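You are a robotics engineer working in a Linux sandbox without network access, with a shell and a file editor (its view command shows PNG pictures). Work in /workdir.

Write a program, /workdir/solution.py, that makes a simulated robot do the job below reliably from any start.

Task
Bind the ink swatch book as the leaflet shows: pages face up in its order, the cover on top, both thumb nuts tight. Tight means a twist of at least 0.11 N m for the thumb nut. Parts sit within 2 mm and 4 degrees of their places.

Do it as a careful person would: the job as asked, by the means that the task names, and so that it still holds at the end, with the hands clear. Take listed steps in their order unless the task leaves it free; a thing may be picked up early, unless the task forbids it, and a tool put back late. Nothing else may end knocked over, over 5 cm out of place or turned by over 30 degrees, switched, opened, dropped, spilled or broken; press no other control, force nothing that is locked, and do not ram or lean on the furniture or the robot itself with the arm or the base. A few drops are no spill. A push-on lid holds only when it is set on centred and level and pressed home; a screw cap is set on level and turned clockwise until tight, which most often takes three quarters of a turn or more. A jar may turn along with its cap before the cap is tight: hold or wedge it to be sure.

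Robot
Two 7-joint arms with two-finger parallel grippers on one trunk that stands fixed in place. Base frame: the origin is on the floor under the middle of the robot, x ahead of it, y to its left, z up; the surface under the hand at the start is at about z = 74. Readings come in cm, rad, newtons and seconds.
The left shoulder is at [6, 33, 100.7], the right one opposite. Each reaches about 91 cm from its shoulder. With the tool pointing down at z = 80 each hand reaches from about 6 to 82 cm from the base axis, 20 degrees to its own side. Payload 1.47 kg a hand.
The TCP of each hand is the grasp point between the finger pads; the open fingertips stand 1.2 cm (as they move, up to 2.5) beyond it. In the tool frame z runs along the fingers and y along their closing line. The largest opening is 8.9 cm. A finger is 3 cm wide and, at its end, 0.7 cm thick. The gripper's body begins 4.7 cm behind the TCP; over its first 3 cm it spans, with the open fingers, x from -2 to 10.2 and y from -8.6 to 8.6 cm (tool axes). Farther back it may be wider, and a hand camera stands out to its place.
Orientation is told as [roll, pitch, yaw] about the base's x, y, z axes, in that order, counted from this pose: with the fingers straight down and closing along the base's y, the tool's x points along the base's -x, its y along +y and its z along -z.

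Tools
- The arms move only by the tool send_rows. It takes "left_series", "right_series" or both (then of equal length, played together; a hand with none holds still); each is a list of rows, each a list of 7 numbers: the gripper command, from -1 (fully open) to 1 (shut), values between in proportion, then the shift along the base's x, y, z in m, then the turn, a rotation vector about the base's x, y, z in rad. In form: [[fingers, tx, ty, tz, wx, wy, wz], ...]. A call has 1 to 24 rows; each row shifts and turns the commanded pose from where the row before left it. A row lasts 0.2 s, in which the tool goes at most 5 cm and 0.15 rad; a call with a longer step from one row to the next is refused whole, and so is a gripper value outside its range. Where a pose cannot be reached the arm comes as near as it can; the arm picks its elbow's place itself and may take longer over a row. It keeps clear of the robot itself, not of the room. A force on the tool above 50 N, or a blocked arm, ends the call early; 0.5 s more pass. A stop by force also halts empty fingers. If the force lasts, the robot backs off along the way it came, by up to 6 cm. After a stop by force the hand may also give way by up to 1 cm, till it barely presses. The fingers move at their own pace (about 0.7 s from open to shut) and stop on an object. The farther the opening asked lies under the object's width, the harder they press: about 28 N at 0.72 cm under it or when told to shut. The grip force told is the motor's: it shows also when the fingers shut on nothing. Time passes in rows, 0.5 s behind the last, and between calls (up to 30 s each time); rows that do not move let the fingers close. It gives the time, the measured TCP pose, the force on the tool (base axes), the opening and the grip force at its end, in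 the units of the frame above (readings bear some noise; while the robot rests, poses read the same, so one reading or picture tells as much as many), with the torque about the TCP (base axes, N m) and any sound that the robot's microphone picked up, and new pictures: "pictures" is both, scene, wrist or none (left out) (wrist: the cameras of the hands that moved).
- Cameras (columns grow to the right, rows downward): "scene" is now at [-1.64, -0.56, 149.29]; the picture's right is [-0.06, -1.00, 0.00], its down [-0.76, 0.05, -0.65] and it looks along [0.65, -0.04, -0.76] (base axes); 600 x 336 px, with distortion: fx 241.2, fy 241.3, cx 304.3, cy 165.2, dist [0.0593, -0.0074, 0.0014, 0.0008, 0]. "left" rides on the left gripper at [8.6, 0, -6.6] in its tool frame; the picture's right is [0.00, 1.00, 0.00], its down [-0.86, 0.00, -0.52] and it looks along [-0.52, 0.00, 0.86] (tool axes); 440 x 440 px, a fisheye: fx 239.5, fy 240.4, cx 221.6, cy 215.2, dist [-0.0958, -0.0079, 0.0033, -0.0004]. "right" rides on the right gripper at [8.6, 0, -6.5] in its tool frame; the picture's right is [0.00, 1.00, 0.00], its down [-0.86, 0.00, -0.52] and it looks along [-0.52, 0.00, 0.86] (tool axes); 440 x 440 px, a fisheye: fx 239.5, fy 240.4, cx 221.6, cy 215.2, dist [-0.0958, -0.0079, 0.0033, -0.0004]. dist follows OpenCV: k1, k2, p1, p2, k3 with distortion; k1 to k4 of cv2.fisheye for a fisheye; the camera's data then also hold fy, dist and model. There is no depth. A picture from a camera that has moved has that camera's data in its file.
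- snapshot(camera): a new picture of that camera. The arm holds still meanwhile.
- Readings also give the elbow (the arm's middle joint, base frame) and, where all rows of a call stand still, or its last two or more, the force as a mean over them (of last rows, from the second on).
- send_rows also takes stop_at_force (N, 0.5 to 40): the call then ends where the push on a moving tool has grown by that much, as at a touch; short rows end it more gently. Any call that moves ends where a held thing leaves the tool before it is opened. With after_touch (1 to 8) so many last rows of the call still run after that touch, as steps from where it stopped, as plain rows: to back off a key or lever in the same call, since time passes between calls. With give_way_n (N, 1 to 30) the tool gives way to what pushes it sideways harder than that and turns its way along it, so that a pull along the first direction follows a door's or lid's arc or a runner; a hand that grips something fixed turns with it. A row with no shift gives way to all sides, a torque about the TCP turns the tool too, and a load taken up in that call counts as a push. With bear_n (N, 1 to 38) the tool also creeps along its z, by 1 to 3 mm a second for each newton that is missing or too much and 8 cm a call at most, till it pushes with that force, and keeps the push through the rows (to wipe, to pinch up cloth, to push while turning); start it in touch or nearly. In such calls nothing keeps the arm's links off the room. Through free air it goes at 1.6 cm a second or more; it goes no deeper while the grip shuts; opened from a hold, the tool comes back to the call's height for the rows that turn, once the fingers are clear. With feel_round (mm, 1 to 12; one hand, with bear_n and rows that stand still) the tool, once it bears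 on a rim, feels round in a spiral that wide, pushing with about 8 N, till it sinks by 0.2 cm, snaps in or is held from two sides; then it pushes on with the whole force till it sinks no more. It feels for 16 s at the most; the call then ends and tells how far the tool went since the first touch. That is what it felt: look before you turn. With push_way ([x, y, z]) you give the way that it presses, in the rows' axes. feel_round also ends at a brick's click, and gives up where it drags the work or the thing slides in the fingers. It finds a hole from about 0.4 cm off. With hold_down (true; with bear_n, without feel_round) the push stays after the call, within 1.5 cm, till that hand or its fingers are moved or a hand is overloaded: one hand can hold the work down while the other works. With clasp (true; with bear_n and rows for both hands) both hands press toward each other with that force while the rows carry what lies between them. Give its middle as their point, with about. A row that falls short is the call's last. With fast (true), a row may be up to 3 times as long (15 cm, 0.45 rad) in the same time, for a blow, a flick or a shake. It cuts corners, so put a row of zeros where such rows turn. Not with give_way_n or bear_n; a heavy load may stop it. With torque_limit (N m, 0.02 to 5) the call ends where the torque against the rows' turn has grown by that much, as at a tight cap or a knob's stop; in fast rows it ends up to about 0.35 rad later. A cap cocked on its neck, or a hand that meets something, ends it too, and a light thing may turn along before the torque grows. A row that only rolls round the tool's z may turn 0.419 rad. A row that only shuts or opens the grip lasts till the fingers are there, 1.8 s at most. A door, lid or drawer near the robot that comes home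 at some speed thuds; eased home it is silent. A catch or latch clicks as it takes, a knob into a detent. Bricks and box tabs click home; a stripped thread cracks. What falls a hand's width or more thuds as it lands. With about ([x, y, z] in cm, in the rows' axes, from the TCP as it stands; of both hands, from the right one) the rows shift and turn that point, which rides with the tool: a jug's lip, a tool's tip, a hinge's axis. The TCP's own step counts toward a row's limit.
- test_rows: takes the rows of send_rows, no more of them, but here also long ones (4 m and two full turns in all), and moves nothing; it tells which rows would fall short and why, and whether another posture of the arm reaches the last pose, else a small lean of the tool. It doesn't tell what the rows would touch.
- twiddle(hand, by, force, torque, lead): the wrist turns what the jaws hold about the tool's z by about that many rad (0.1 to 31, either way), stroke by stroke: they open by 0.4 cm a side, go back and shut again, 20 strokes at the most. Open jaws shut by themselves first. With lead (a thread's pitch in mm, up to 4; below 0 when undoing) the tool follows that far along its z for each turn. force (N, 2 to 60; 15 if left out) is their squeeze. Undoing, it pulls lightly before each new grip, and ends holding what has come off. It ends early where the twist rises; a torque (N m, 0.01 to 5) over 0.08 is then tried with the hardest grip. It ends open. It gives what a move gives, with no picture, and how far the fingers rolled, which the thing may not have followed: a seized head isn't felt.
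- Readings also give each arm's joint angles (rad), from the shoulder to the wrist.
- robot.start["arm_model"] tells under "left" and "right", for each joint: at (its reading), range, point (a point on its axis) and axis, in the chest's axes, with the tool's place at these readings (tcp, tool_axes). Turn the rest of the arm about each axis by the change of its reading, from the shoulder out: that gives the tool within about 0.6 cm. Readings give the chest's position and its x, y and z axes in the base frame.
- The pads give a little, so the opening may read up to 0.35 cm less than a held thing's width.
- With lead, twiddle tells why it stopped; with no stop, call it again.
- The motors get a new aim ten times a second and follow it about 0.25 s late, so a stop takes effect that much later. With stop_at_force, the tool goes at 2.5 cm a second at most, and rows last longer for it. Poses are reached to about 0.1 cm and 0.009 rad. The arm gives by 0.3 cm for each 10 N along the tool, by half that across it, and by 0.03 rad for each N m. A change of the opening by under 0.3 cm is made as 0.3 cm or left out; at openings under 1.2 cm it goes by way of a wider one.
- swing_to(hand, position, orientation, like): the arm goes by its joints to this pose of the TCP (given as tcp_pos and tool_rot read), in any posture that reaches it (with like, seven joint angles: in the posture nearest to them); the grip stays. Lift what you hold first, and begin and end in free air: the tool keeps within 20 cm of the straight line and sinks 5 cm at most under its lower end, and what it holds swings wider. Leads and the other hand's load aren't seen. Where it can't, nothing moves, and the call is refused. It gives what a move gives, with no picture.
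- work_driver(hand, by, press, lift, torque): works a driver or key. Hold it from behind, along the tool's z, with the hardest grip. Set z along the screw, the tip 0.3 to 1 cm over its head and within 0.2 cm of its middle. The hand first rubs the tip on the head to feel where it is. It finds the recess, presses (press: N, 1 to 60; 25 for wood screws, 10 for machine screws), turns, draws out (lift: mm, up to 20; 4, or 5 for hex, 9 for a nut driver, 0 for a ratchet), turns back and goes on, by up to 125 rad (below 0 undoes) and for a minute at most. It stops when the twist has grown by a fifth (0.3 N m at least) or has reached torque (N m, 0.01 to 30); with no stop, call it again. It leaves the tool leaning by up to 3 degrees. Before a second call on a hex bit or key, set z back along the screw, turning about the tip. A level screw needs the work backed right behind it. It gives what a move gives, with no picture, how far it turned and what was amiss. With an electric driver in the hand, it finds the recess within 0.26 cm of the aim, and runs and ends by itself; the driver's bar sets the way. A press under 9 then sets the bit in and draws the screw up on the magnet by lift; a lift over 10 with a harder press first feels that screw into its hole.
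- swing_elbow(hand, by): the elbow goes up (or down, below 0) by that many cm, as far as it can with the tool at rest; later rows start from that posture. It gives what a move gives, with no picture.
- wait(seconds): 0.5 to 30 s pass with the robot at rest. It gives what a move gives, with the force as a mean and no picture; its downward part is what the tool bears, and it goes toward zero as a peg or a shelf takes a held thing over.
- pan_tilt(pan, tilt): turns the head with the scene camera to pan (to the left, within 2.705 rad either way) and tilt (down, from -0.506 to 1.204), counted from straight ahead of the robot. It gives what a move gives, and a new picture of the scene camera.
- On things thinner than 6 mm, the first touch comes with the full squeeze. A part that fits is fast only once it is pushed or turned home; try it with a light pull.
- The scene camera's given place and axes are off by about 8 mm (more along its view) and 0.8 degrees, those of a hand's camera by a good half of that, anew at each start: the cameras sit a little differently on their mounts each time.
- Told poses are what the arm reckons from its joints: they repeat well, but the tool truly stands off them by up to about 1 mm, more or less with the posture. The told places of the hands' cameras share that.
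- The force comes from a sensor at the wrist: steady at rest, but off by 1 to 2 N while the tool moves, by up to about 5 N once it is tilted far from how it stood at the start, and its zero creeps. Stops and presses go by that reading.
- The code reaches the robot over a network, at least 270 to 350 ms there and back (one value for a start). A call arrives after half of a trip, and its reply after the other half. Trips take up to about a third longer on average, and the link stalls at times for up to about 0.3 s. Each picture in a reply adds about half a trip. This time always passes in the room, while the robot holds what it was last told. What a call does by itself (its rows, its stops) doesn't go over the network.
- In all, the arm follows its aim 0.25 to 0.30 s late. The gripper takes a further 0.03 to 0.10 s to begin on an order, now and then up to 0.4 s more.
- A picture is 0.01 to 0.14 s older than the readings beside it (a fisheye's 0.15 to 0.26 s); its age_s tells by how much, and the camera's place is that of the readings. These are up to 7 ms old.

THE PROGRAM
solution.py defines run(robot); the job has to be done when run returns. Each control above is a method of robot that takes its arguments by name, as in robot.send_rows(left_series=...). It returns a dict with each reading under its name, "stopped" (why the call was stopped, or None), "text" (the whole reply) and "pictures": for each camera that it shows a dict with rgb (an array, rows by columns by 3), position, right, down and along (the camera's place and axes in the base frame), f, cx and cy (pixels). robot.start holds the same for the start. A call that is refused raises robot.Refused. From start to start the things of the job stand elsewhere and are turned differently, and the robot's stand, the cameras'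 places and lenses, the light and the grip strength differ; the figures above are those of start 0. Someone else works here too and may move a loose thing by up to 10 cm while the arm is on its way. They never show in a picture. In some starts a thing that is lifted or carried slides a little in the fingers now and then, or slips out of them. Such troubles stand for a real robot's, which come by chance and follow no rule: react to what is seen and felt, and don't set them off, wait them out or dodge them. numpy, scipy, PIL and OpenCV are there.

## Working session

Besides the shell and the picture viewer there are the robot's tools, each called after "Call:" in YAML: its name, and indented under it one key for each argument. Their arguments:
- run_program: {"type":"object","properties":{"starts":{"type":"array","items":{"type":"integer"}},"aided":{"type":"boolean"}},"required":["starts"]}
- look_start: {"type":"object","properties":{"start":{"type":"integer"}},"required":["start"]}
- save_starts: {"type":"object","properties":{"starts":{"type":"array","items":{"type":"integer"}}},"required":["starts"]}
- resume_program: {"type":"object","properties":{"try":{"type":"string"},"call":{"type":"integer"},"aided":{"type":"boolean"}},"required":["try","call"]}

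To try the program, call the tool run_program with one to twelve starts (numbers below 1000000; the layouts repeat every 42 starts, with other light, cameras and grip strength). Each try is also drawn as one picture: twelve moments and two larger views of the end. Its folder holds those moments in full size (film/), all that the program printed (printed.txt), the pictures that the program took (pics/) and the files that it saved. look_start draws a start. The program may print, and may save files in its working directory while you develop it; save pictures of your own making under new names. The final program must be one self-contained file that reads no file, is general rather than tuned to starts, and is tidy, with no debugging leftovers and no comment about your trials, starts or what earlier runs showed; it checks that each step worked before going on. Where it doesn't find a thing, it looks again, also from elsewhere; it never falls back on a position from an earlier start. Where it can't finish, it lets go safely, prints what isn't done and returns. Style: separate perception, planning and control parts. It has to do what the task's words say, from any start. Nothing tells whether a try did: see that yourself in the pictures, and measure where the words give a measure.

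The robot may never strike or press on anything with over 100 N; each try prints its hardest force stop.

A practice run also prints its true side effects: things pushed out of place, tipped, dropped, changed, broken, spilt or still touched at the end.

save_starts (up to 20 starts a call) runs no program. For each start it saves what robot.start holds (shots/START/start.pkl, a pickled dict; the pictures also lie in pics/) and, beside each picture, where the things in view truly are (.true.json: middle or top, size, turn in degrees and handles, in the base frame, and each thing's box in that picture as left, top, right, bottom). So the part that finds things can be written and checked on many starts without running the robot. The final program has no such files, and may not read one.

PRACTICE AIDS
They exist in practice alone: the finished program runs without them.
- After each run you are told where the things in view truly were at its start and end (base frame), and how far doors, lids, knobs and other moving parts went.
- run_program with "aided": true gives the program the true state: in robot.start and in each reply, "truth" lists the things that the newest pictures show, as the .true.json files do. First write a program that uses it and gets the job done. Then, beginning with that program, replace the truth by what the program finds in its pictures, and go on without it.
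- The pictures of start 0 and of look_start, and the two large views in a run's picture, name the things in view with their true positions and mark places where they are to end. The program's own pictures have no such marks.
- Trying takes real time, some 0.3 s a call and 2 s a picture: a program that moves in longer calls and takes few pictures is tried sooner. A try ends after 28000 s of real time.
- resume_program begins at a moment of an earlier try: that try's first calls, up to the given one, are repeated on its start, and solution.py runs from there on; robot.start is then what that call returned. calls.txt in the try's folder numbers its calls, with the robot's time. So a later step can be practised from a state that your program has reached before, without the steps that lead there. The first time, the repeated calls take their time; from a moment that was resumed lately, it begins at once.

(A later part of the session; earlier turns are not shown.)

```bash
cd /workdir && cat > tab2.py <<'E'
import json,pickle
for s in range(42):
    T={}
    for c in ['scene','left','right']:
        for t in json.load(open(f'shots/{s}/pics/000_{c}.true.json'))['things']:
            T[(t['name'],tuple(t['centre']))]=t
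    g=[t for t in T.values() if t['name'].startswith('gold')][0]
    b=[g['centre'][0]+9.6,g['centre'][1]+18,g['centre'][2]-1]
    print(s,[round(x,1) for x in b],' | '.join(f"{t['centre'][0]-b[0]:.1f},{t['centre'][1]-b[1]:.1f},{t['centre'][2]-b[2]:.1f} y{t['yaw']:.0f} t{t['tilt']}" for t in T.values() if t['name']=='thumb nut'), set(t['name'] for t in T.values())-{'thumb nut','green swatch page','gold swatch page','red swatch page','blue swatch page','swatch book cover','binding board','binding plate'})
E
python3 tab2.py
python3 -c "
import pickle,cv2,numpy as np
ims=[]
for s in [0,2,10,14]:
    st=pickle.load(open(f'shots/{s}/start.pkl','rb'))
    im=st['pictures']['scene']['rgb'][50:230,200:420]
    ims.append(cv2.resize(im,None,fx=4,fy=4,interpolation=cv2.INTER_CUBIC))
cv2.imwrite('v.png',np.vstack([np.hstack(ims[:2]),np.hstack(ims[2:])])[:,:,::-1])
"
```

```text
0 [61.5, -4.5, 74.8] -10.0,7.1,0.6 y-101 t0 | -11.1,-6.8,0.6 y143 t0 set()
1 [66.5, 5.5, 74.8] -12.5,16.4,0.6 y-45 t0 | -11.5,2.2,0.6 y77 t0 set()
2 [61.5, 0.5, 74.8] -11.9,18.6,0.6 y166 t0 | -14.9,7.6,0.2 y-92 t90 set()
3 [66.5, -4.5, 74.8] -11.3,11.5,0.6 y89 t0 | -12.0,16.9,0.6 y159 t0 set()
4 [66.5, 0.5, 74.8] -5.8,5.9,0.6 y39 t0 | -11.1,-2.2,0.6 y87 t0 set()
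5 [66.5, 0.5, 74.8] -7.9,12.1,0.6 y35 t0 | -7.1,26.8,0.6 y145 t0 set()
6 [61.5, 5.5, 74.8] -7.5,26.6,0.6 y139 t0 | -13.1,-1.6,0.6 y-74 t0 set()
7 [61.5, -9.5, 74.8] -11.4,16.3,0.6 y-94 t0 | -15.9,1.7,-0.3 y161 t0 set()
8 [61.5, -4.5, 74.8] -5.0,-6.8,0.6 y-54 t0 | -3.6,28.3,-0.3 y165 t0 set()
9 [61.5, -4.5, 74.8] 7.5,28.2,0.2 y-176 t90 | -5.6,-8.8,0.6 y93 t0 set()
10 [66.5, -9.5, 74.8] -14.7,7.9,0.1 y77 t50 | -16.0,24.3,-0.3 y142 t0 set()
11 [66.5, 0.5, 74.8] -9.1,25.8,0.6 y-111 t0 | -10.5,-5.1,0.6 y-115 t0 set()
12 [66.5, -4.5, 74.8] -8.0,-5.6,0.6 y94 t0 | -15.5,-15.1,-0.3 y62 t0 set()
13 [66.5, -9.5, 74.8] -6.9,14.8,0.6 y-142 t0 | -5.2,28.6,-0.3 y-22 t0 set()
14 [61.5, 0.5, 74.8] -10.6,6.8,0.6 y-22 t0 | 15.0,23.1,0.2 y92 t90 {'swatch book leaflet'}
15 [61.5, 5.5, 74.8] -11.4,24.0,0.6 y100 t0 | -8.5,-1.0,0.6 y-23 t0 set()
16 [61.5, -4.5, 74.8] -11.5,-8.1,0.6 y-88 t0 | 10.7,28.2,-0.3 y170 t0 set()
17 [66.5, 0.5, 74.8] -10.4,18.8,0.6 y-91 t0 | -9.3,-5.1,0.6 y89 t0 set()
18 [61.5, -4.5, 74.8] -3.6,1.7,0.6 y-43 t0 | -13.6,19.5,0.6 y-99 t0 set()
19 [61.5, 0.5, 74.8] -5.8,5.5,0.6 y-60 t0 | -15.6,7.2,-0.3 y-98 t0 set()
20 [61.5, 0.5, 74.8] -11.4,-1.0,0.6 y8 t0 | -9.9,10.0,0.6 y-30 t0 set()
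21 [61.5, 10.5, 74.8] -6.9,20.3,0.6 y124 t0 | -7.5,1.0,0.6 y85 t0 set()
22 [61.5, 0.5, 74.8] 12.5,24.3,0.6 y-23 t0 | -5.1,-4.3,0.6 y-87 t0 {'swatch book leaflet'}
23 [66.5, -4.5, 74.8] -10.6,0.4,0.6 y-148 t0 | -6.6,-6.0,0.6 y-8 t0 set()
24 [61.5, -4.5, 74.8] -10.2,8.2,0.6 y-24 t0 | -13.9,15.2,0.6 y73 t0 set()
25 [66.5, -4.5, 74.8] -11.1,-4.9,0.6 y-121 t0 | -2.4,28.9,-0.3 y102 t0 set()
26 [61.5, 0.5, 74.8] 11.3,25.3,0.6 y56 t0 | -16.5,18.4,-0.3 y-135 t180 set()
27 [66.5, -4.5, 74.8] -10.7,3.7,0.6 y-113 t0 | -12.8,17.9,0.6 y-59 t0 set()
28 [61.5, 0.5, 74.8] -7.7,-5.5,0.6 y22 t0 | -12.3,18.8,0.6 y-133 t0 set()
29 [61.5, 10.5, 74.8] -15.1,-2.7,0.2 y92 t90 | -4.3,-0.6,0.6 y102 t0 set()
30 [61.5, 10.5, 74.8] -11.7,24.1,0.6 y77 t0 | -4.6,-6.9,0.6 y86 t0 set()
31 [66.5, 0.5, 74.8] -8.5,-2.1,0.6 y134 t0 | -11.8,16.6,0.6 y100 t0 set()
32 [66.5, 5.5, 74.8] -12.7,13.1,0.6 y-172 t0 | -16.0,4.0,-0.3 y128 t0 set()
33 [61.5, 0.5, 74.8] -3.4,27.9,0.2 y-1 t90 | -14.7,8.0,0.2 y-162 t54 set()
34 [66.5, -4.5, 74.8] -4.4,7.2,0.6 y-10 t0 | -3.7,-1.9,0.6 y-117 t0 set()
35 [61.5, 0.5, 74.8] -14.9,-0.8,0.0 y73 t25 | -6.2,5.2,0.6 y91 t0 set()
36 [61.5, 0.5, 74.8] -11.6,23.9,0.6 y-164 t0 | -12.6,15.0,0.6 y124 t0 set()
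37 [66.5, 10.5, 74.8] 0.1,28.6,-0.3 y-113 t0 | -15.0,24.8,0.2 y94 t90 {'swatch book leaflet'}
38 [61.5, 5.5, 74.8] -15.1,2.2,-0.3 y-116 t0 | -10.3,-2.3,0.6 y-63 t0 set()
39 [61.5, 0.5, 74.8] -13.2,1.6,0.6 y-54 t0 | -13.9,-5.0,0.6 y-96 t0 set()
40 [61.5, 0.5, 74.8] -13.0,15.4,0.6 y45 t0 | -15.9,-6.4,-0.3 y-100 t0 set()
41 [71.5, -9.5, 74.8] -3.7,5.2,0.6 y-78 t0 | -11.9,8.3,0.6 y-13 t0 set()
```

View /workdir/v.png

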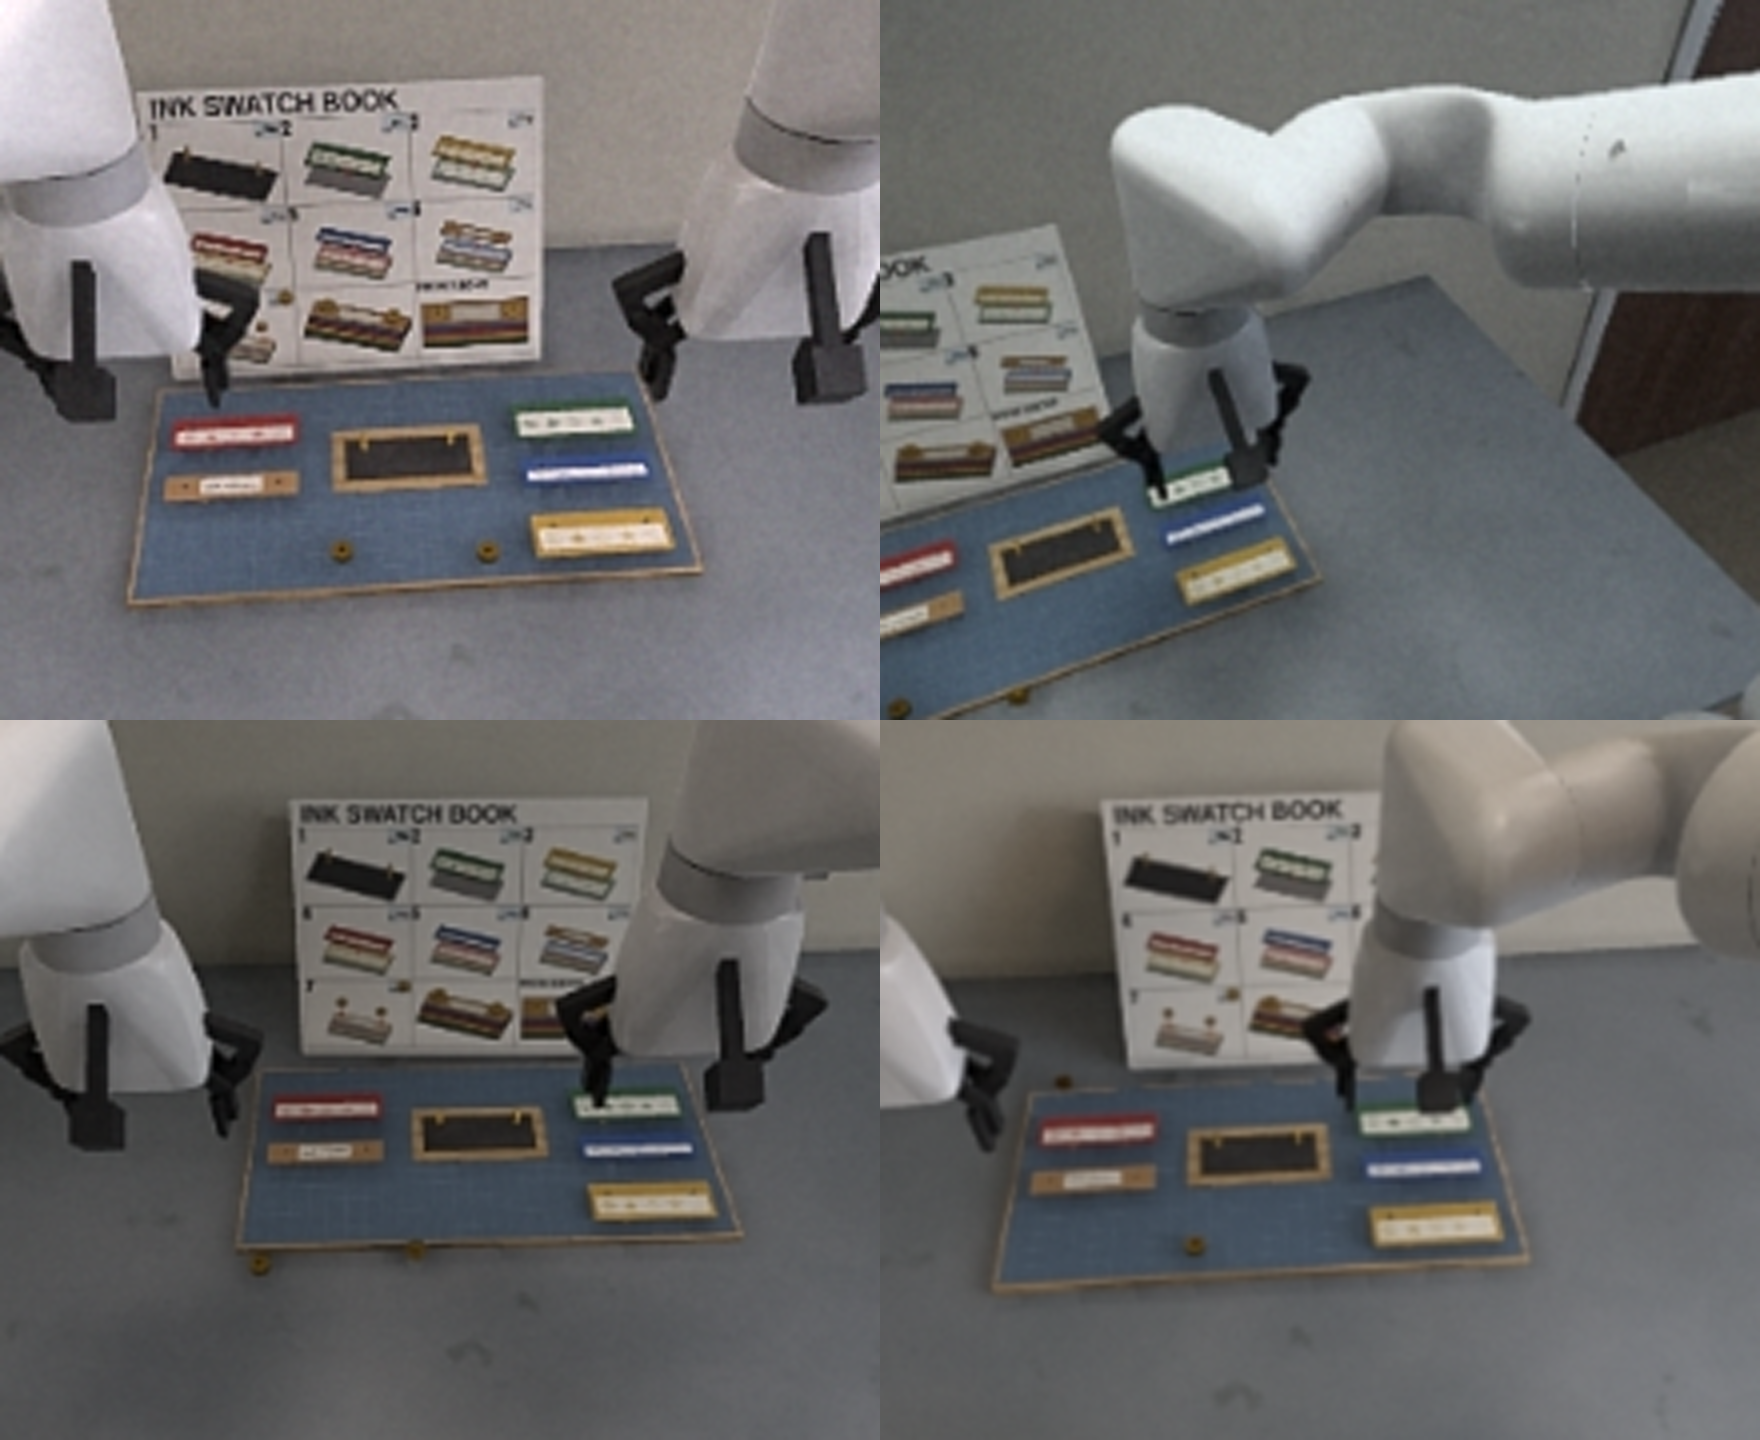

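```bash
mkdir -p /workdir/dev && cd /workdir && cat > dev/base.py <<'E'
import pickle, time
import numpy as np, cv2
from scipy.spatial.transform import Rotation as Rot
R0=np.diag([-1.,1,-1])
def rpy(r,p,y): return Rot.from_euler('xyz',[r,p,y]).as_matrix()@R0
class Rig:
    def __init__(s,robot):
        s.r=robot; s.last=robot.start; s.grip={'left':-1,'right':-1}; s.n=0; s.log=[]
        s.cmd={h:s.pose(h) for h in s.grip}
    def pose(s,h): return np.array(s.last[h+'_tcp_pos'],float), rpy(*s.last[h+'_tool_rot'])
    def move(s,h,p=None,R=None,grip=None,step=4.0,turn=0.14,tail=0,**kw):
        p0,Ra=s.pose(h)
        if grip is not None: s.grip[h]=grip
        d=np.zeros(3) if p is None else np.array(p,float)-p0
        w=np.zeros(3) if R is None else Rot.from_matrix(R@Ra.T).as_rotvec()
        n=int(max(1,np.ceil(np.linalg.norm(d)/step),np.ceil(np.linalg.norm(w)/turn)))
        rows=[[s.grip[h],*(d/n/100),*(w/n)]]*n+[[s.grip[h],0,0,0,0,0,0]]*tail
        rows=[[float(x) for x in r] for r in rows]
        while rows:
            s.last=s.r.send_rows(**{h+'_series':rows[:24]},**kw); rows=rows[24:]
            if s.last['stopped']: print('STOP',s.last['stopped']); break
        return s.last
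    def snap(s,c,tag=''):
        o=s.r.snapshot(camera=c)
        s.log.append(dict(tag=tag,cam=c,pic=o['pictures'][c],read={k:v for k,v in s.last.items() if k!='pictures'},truth=o.get('truth'),o={k:v for k,v in o.items() if k!='pictures'}))
        return o
    def save(s): pickle.dump(s.log,open('log.pkl','wb'))
E
cat dev/base.py > solution.py; cat >> solution.py <<'E'
def run(robot):
    g=Rig(robot)
    print(robot.start.get('truth'))
    try:
        g.move('left',[40,35,105],rpy(0,0,0)); print(g.last['text'])
        g.move('right',[55,-4.5,98],rpy(0,-0.8,0)); print(g.last['text']); o=g.snap('right','leaf'); print(o['text'],list(o.keys()))
        for y in (-10,-1,8):
          for z in (94,88):
            g.move('right',[76,y,z],rpy(0,-0.7,0)); print(g.pose('right')[0],g.last['right_tool_rot']); g.snap('right','leaf')
        g.move('right',[64,-4.5,90],rpy(0,0,0)); g.snap('right','plate')
        g.move('right',[64,-4.5,82],rpy(0,0,0)); g.snap('right','plate')
        g.move('right',[69,-4.5,80.5],rpy(0,0,0)); g.snap('right','plate')
        g.move('right',[55,-11.3,79],rpy(0,0,0)); g.snap('right','nut')
        g.move('right',[50.4,-11.3,79],rpy(0,0,0)); g.snap('right','nut')
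        g.move('right',[52,-22.5,80],rpy(0,0,0)); g.snap('right','gold')
        g.move('right',[67,-22.5,80],rpy(0,0,0)); g.snap('right','green')
        g.move('right',[60,-27,80],rpy(0,0,1.57)); g.snap('right','side'); print(g.last['text'])
        g.move('right',[40,-35,105],rpy(0,0,0))
        g.move('left',[62,13.5,81],rpy(0,0,0)); g.snap('left','cover')
        g.move('left',[62,13.5,81],grip=1,tail=4); g.snap('left','cover'); print(g.last['text'])
        g.move('left',[40,35,105],rpy(0,0,0)); g.snap('scene')
    finally: g.save()
E
```

```text
(no output)
```

Call:
run_program:
  starts: [0]
  aided: true

```text
start 0: the program ran to its end; ended at 52 s after 38 calls; force stops 0; side effects: none; picture: runs/005_start0/film.png
truly, at the start (base frame, cm): green swatch page middle [67.1, -22.5, 75.8], turned -90.0 degrees; gold swatch page middle [51.9, -22.5, 75.8], turned -90.0 degrees; red swatch page middle [67.7, 13.5, 75.8], turned -90.0 degrees; blue swatch page middle [60.0, -22.5, 75.8], turned -90.0 degrees; swatch book cover middle [60.3, 13.5, 75.8], turned -90.0 degrees; thumb nut middle [51.5, 2.6, 75.4], turned -101.0 degrees; thumb nut middle [50.4, -11.3, 75.4], turned 143.0 degrees; binding board middle [61.5, -4.5, 74.8], turned -90.0 degrees; binding plate middle [63.5, -4.5, 76.1], turned -90.0 degrees
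truly, at the end (base frame, cm): green swatch page middle [67.1, -22.5, 75.8], turned -90.0 degrees; gold swatch page middle [51.9, -22.5, 75.8], turned -90.0 degrees; red swatch page middle [67.7, 13.5, 75.8], turned -90.0 degrees; blue swatch page middle [60.0, -22.5, 75.8], turned -90.0 degrees; swatch book cover middle [60.3, 13.5, 75.8], turned -90.0 degrees; thumb nut middle [51.5, 2.6, 75.4], turned -101.0 degrees; thumb nut middle [57.3, -8.8, 75.4], turned 142.0 degrees
opening: 8.87
right_gripper_force: 0.1
right_joint angles: [1.293, 0.017, -0.703, 2.22, -1.122, 0.45, -1.618]
right_elbow: [10.51, -29.58, 129.91]
right joints allow a turn about the tool's z of: [4.538, -1.396]
chest position: [-0.01, -0.0, 100.7]
chest axes: [[1.0, 0.0001, 0.0], [-0.0001, 1.0, 0.0], [0.0, 0.0, 1.0]]
head pan, tilt: [-0.065, 0.866]
taken ['stopped', 'text', 'taken', 'truth', 'pictures']
[ 76.02 -10.07  93.96] [0.009, -0.7, -0.007]
[76.   -9.97 87.98] [-0.002, -0.701, 0.0]
[75.98 -0.91 94.  ] [-0.001, -0.7, 0.002]
[76.03 -1.01 88.08] [-0.003, -0.7, 0.007]
[76.07  7.84 93.98] [0.0, -0.702, -0.003]
[75.9   8.09 88.  ] [0.0, -0.702, -0.003]
time_s: 37.4
left_tcp_pos: [39.95, 35.01, 105.05]
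left_tool_rot: [0.001, -0.002, -0.003]
left_ft_force: [0.0, 0.3, 0.0]
left_wrist_torque: [-0.02, 0.0, 0.01]
left_opening: 8.87
left_gripper_force: 0.0
left_joint angles: [0.6, -0.56, -0.506, 2.243, -0.265, 1.405, -2.939]
left_elbow: [-2.21, 41.69, 127.99]
right_tcp_pos: [63.68, -24.85, 80.02]
right_tool_rot: [-0.006, -0.002, 0.755]
right_ft_force: [-0.4, 0.0, 0.1]
right_wrist_torque: [0.0, -0.07, 0.01]
right_opening: 8.87
right_gripper_force: 0.0
right_joint angles: [-0.813, 1.532, 1.637, 1.649, -1.531, 1.634, -3.06]
right_elbow: [29.89, -50.68, 102.2]
right hand out of reach, approached as far as the arm can: row 7 (row 7: joint 7 at its end (1 is at the shoulder); short by 0.7 cm and 0.14 rad)
right joints allow a turn about the tool's z of: [6.109, 0.0]
chest position: [-0.01, -0.0, 100.7]
chest axes: [[1.0, -0.0001, 0.0], [0.0001, 1.0, 0.0], [0.0, 0.0, 1.0]]
head pan, tilt: [-0.065, 0.866]
time_s: 47.6
left_tcp_pos: [61.91, 13.52, 80.82]
left_tool_rot: [-0.002, -0.002, 0.005]
left_ft_force: [0.3, -0.1, 0.1]
left_mean force: [0.16, 0.08, 0.2]
left_wrist_torque: [0.03, 0.04, 0.01]
left_opening: 0.0
left_gripper_force: 23.0
left_joint angles: [0.682, 0.634, -0.415, 1.689, 0.316, 0.883, -2.998]
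left_elbow: [23.8, 21.31, 121.51]
right_tcp_pos: [39.98, -34.91, 105.0]
right_tool_rot: [-0.002, 0.0, 0.007]
right_ft_force: [-0.1, -0.4, -0.1]
right_mean force: [-0.15, -0.22, -0.22]
right_wrist_torque: [0.06, -0.04, 0.0]
right_opening: 8.87
right_gripper_force: 0.0
right_joint angles: [-1.478, 1.325, 2.302, 2.143, -0.916, 1.998, -2.243]
right_elbow: [12.4, -60.1, 111.19]
left joints allow a turn about the tool's z of: [0.698, -6.283]
chest position: [-0.01, -0.0, 100.7]
chest axes: [[1.0, 0.0, 0.0], [0.0, 1.0, 0.0], [0.0, 0.0, 1.0]]
head pan, tilt: [-0.065, 0.866]
```

```bash
cd /workdir && ls -R runs/005_start0 | head -70; cat runs/005_start0/calls.txt | head -50; head -c 3000 runs/005_start0/printed.txt
cat > dev/mont.py <<'E'
import sys,cv2,numpy as np,pickle
def mont(ims,cols,out='/workdir/v.png',sc=1,rot=False):
    ims=[cv2.resize(np.ascontiguousarray(i[::-1,::-1] if rot else i),None,fx=sc,fy=sc,interpolation=cv2.INTER_CUBIC) for i in ims]
    H=max(i.shape[0] for i in ims);W=max(i.shape[1] for i in ims)
    rows=(len(ims)+cols-1)//cols
    M=np.zeros((rows*H,cols*W,3),np.uint8)
    for k,i in enumerate(ims):
        if i.ndim==2:i=np.dstack([i]*3)
        M[k//cols*H:k//cols*H+i.shape[0],k%cols*W:k%cols*W+i.shape[1]]=i
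    cv2.imwrite(out,M[:,:,::-1])
E
cd dev; python3 -c "
from mont import *
L=pickle.load(open('../runs/005_start0/log.pkl','rb'))
mont([l['pic']['rgb'] for l in L[:4]],2,sc=2,rot=True)
mont([l['pic']['rgb'] for l in L[7:11]],2,'/workdir/v2.png',sc=2,rot=True)
mont([l['pic']['rgb'] for l in L[11:17]],3,'/workdir/v3.png',sc=1.5,rot=True)
"
```

```text
runs/005_start0:
calls.txt
film
film.png
log.pkl
pics
printed.txt
solution.py

runs/005_start0/film:
00_0s.png
01_7s.png
02_14s.png
03_19s.png
04_26s.png
05_32s.png
06_32s.png
07_37s.png
08_44s.png
09_51s.png
10_51s.png
11_52s.png

runs/005_start0/pics:
000_left.json
000_left.png
000_right.json
000_right.png
000_scene.json
000_scene.png
003_right.json
003_right.png
006_right.json
006_right.png
008_right.json
008_right.png
010_right.json
010_right.png
013_right.json
013_right.png
015_right.json
015_right.png
018_right.json
018_right.png
020_right.json
020_right.png
022_right.json
022_right.png
025_right.json
025_right.png
027_right.json
027_right.png
029_right.json
029_right.png
032_right.json
032_right.png
034_right.json
034_right.png
037_right.json
037_right.png
041_left.json
041_left.png
043_left.json
043_left.png
046_scene.json
046_scene.png
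1 2.1 s send_rows
2 4.6 s send_rows
3 4.9 s snapshot
4 7.3 s send_rows
5 7.7 s snapshot
6 9.3 s send_rows
7 9.7 s snapshot
8 11.6 s send_rows
9 11.9 s snapshot
10 13.6 s send_rows
11 14.0 s snapshot
12 16.6 s send_rows
13 17.1 s snapshot
14 19.3 s send_rows
15 19.7 s snapshot
16 22.0 s send_rows
17 22.4 s snapshot
18 23.9 s send_rows
19 24.3 s snapshot
20 25.7 s send_rows
21 26.1 s snapshot
22 28.0 s send_rows
23 28.4 s snapshot
24 29.9 s send_rows
25 30.3 s snapshot
26 32.0 s send_rows
27 32.4 s snapshot
28 34.3 s send_rows
29 34.7 s snapshot
30 37.4 s send_rows
31 37.7 s snapshot
32 40.6 s send_rows
33 44.3 s send_rows
34 44.7 s snapshot
35 47.6 s send_rows
36 47.9 s snapshot
37 51.0 s send_rows
38 51.4 s snapshot
[{'name': 'green swatch page', 'centre': [67.1, -22.5, 75.8], 'size': [13.2, 5.4, 0.2], 'yaw': -90.0, 'tilt': 0, 'foot_top_z': [75.7, 75.9]}, {'name': 'gold swatch page', 'centre': [51.9, -22.5, 75.8], 'size': [13.2, 4.8, 0.2], 'yaw': -90.0, 'tilt': 0, 'foot_top_z': [75.7, 75.9]}, {'name': 'red swatch page', 'centre': [67.7, 13.5, 75.8], 'size': [13.2, 4.2, 0.2], 'yaw': -90.0, 'tilt': 0, 'foot_top_z': [75.7, 75.9]}, {'name': 'blue swatch page', 'centre': [60.0, -22.5, 75.8], 'size': [13.2, 3.6, 0.2], 'yaw': -90.0, 'tilt': 0, 'foot_top_z': [75.7, 75.9]}, {'name': 'swatch book cover', 'centre': [60.3, 13.5, 75.8], 'size': [13.2, 3.0, 0.2], 'yaw': -90.0, 'tilt': 0, 'foot_top_z': [75.7, 75.9]}, {'name': 'thumb nut', 'centre': [51.5, 2.6, 75.4], 'size': [2.1, 2.1, 1.1], 'yaw': -101.0, 'tilt': 0, 'foot_top_z': [74.9, 76.0]}, {'name': 'thumb nut', 'centre': [50.4, -11.3, 75.4], 'size': [2.1, 2.1, 1.1], 'yaw': 143.0, 'tilt': 0, 'foot_top_z': [74.9, 76.0]}, {'name': 'binding board', 'centre': [61.5, -4.5, 74.8], 'size': [54.0, 28.0, 1.7], 'yaw': -90.0, 'tilt': 0, 'foot_top_z':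 [74.0, 75.7]}, {'name': 'binding plate', 'centre': [63.5, -4.5, 76.1], 'size': [13.2, 5.7, 2.4], 'yaw': -90.0, 'tilt': 0, 'foot_top_z': [74.9, 77.3]}]
time_s: 2.1
left_tcp_pos: [39.98, 35.04, 104.95]
left_tool_rot: [0.0, 0.0, -0.003]
left_ft_force: [0.3, 0.1, 0.4]
left_wrist_torque: [-0.01, 0.04, 0.01]
left_opening: 8.87
left_gripper_force: 0.0
left_joint angles: [0.6, -0.56, -0.51, 2.244, -0.265, 1.403, -2.941]
left_elbow: [-2.2, 41.71, 128.0]
right_tcp_pos: [39.8, -23.53, 108.9]
right_tool_rot: [0.0, 0.0, 0.003]
right_ft_force: [-0.3, -0.2, -0.2]
right_wrist_torque: [0.03, -0.05, -0.01]
right_opening: 8.87
right_gripper_force: 0.1
right_joint angles: [1.346, -0.665, -0.744, 2.08, -0.431, 1.583, -2.431]
right_elbow: [6.08, -48.38, 126.19]
left joints allow a turn about the tool's z of: [1.222, -6.283]
chest position: [-0.01, -0.0, 100.7]
chest axes: [[1.0, 0.0001, 0.0], [-0.0001, 1.0, 0.0], [0.0, 0.0, 1.0]]
head pan, tilt: [-0.065, 0.866]
time_s: 4.6
left_tcp_pos: [39.98, 35.06, 105.05]
left_tool_rot: [0.001, -0.002, -0.003]
left_ft_force: [-0.1, 0.0, 0.2]
left_wrist_torque: [0.01, -0.01, 0.0]
left_opening: 8.87
left_gripper_force: 0.1
left_joint angles: [0.6, -0.56, -0.508, 2.243, -0.265, 1.405, -2.941]
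left_elbow: [-2.2, 41.71, 128.0]
right_tcp_pos: [54.92, -4.48, 98.0]
right_tool_rot: [-0.004, -0.798, 0.002]
right_ft_force: [-0.5, -0.1, -0.2]
right_wrist_torque: [-0.01, -0.08, 0.0]
right_opening: 8.87
right_gripper_force: 0.1
right_joint angles: [1.293, 0.017, -0.703, 2.22, -1.122, 0.45, -1.618]
right_elbow: [10.51, -29.58, 129.91]
right joints allow a turn about the tool's z of: [4.538, -1.396]
chest position: [-0.01, -0.0, 100.7]
chest axes: [[1.0, 0.0001, 0.0], [-0.0001, 1.0, 0.0], [0.0, 0.0, 1.0]]
head pan, tilt: [-0.065, 0.866]
taken ['stopped', 'text', 'taken', 'truth', 'pictures']
[ 76.02 -10.07  93.96] [0.009, -0.7, -0.007]
[76.   -9.97 87.98] [-0.002, -0.701, 0.0]
[75.9
```

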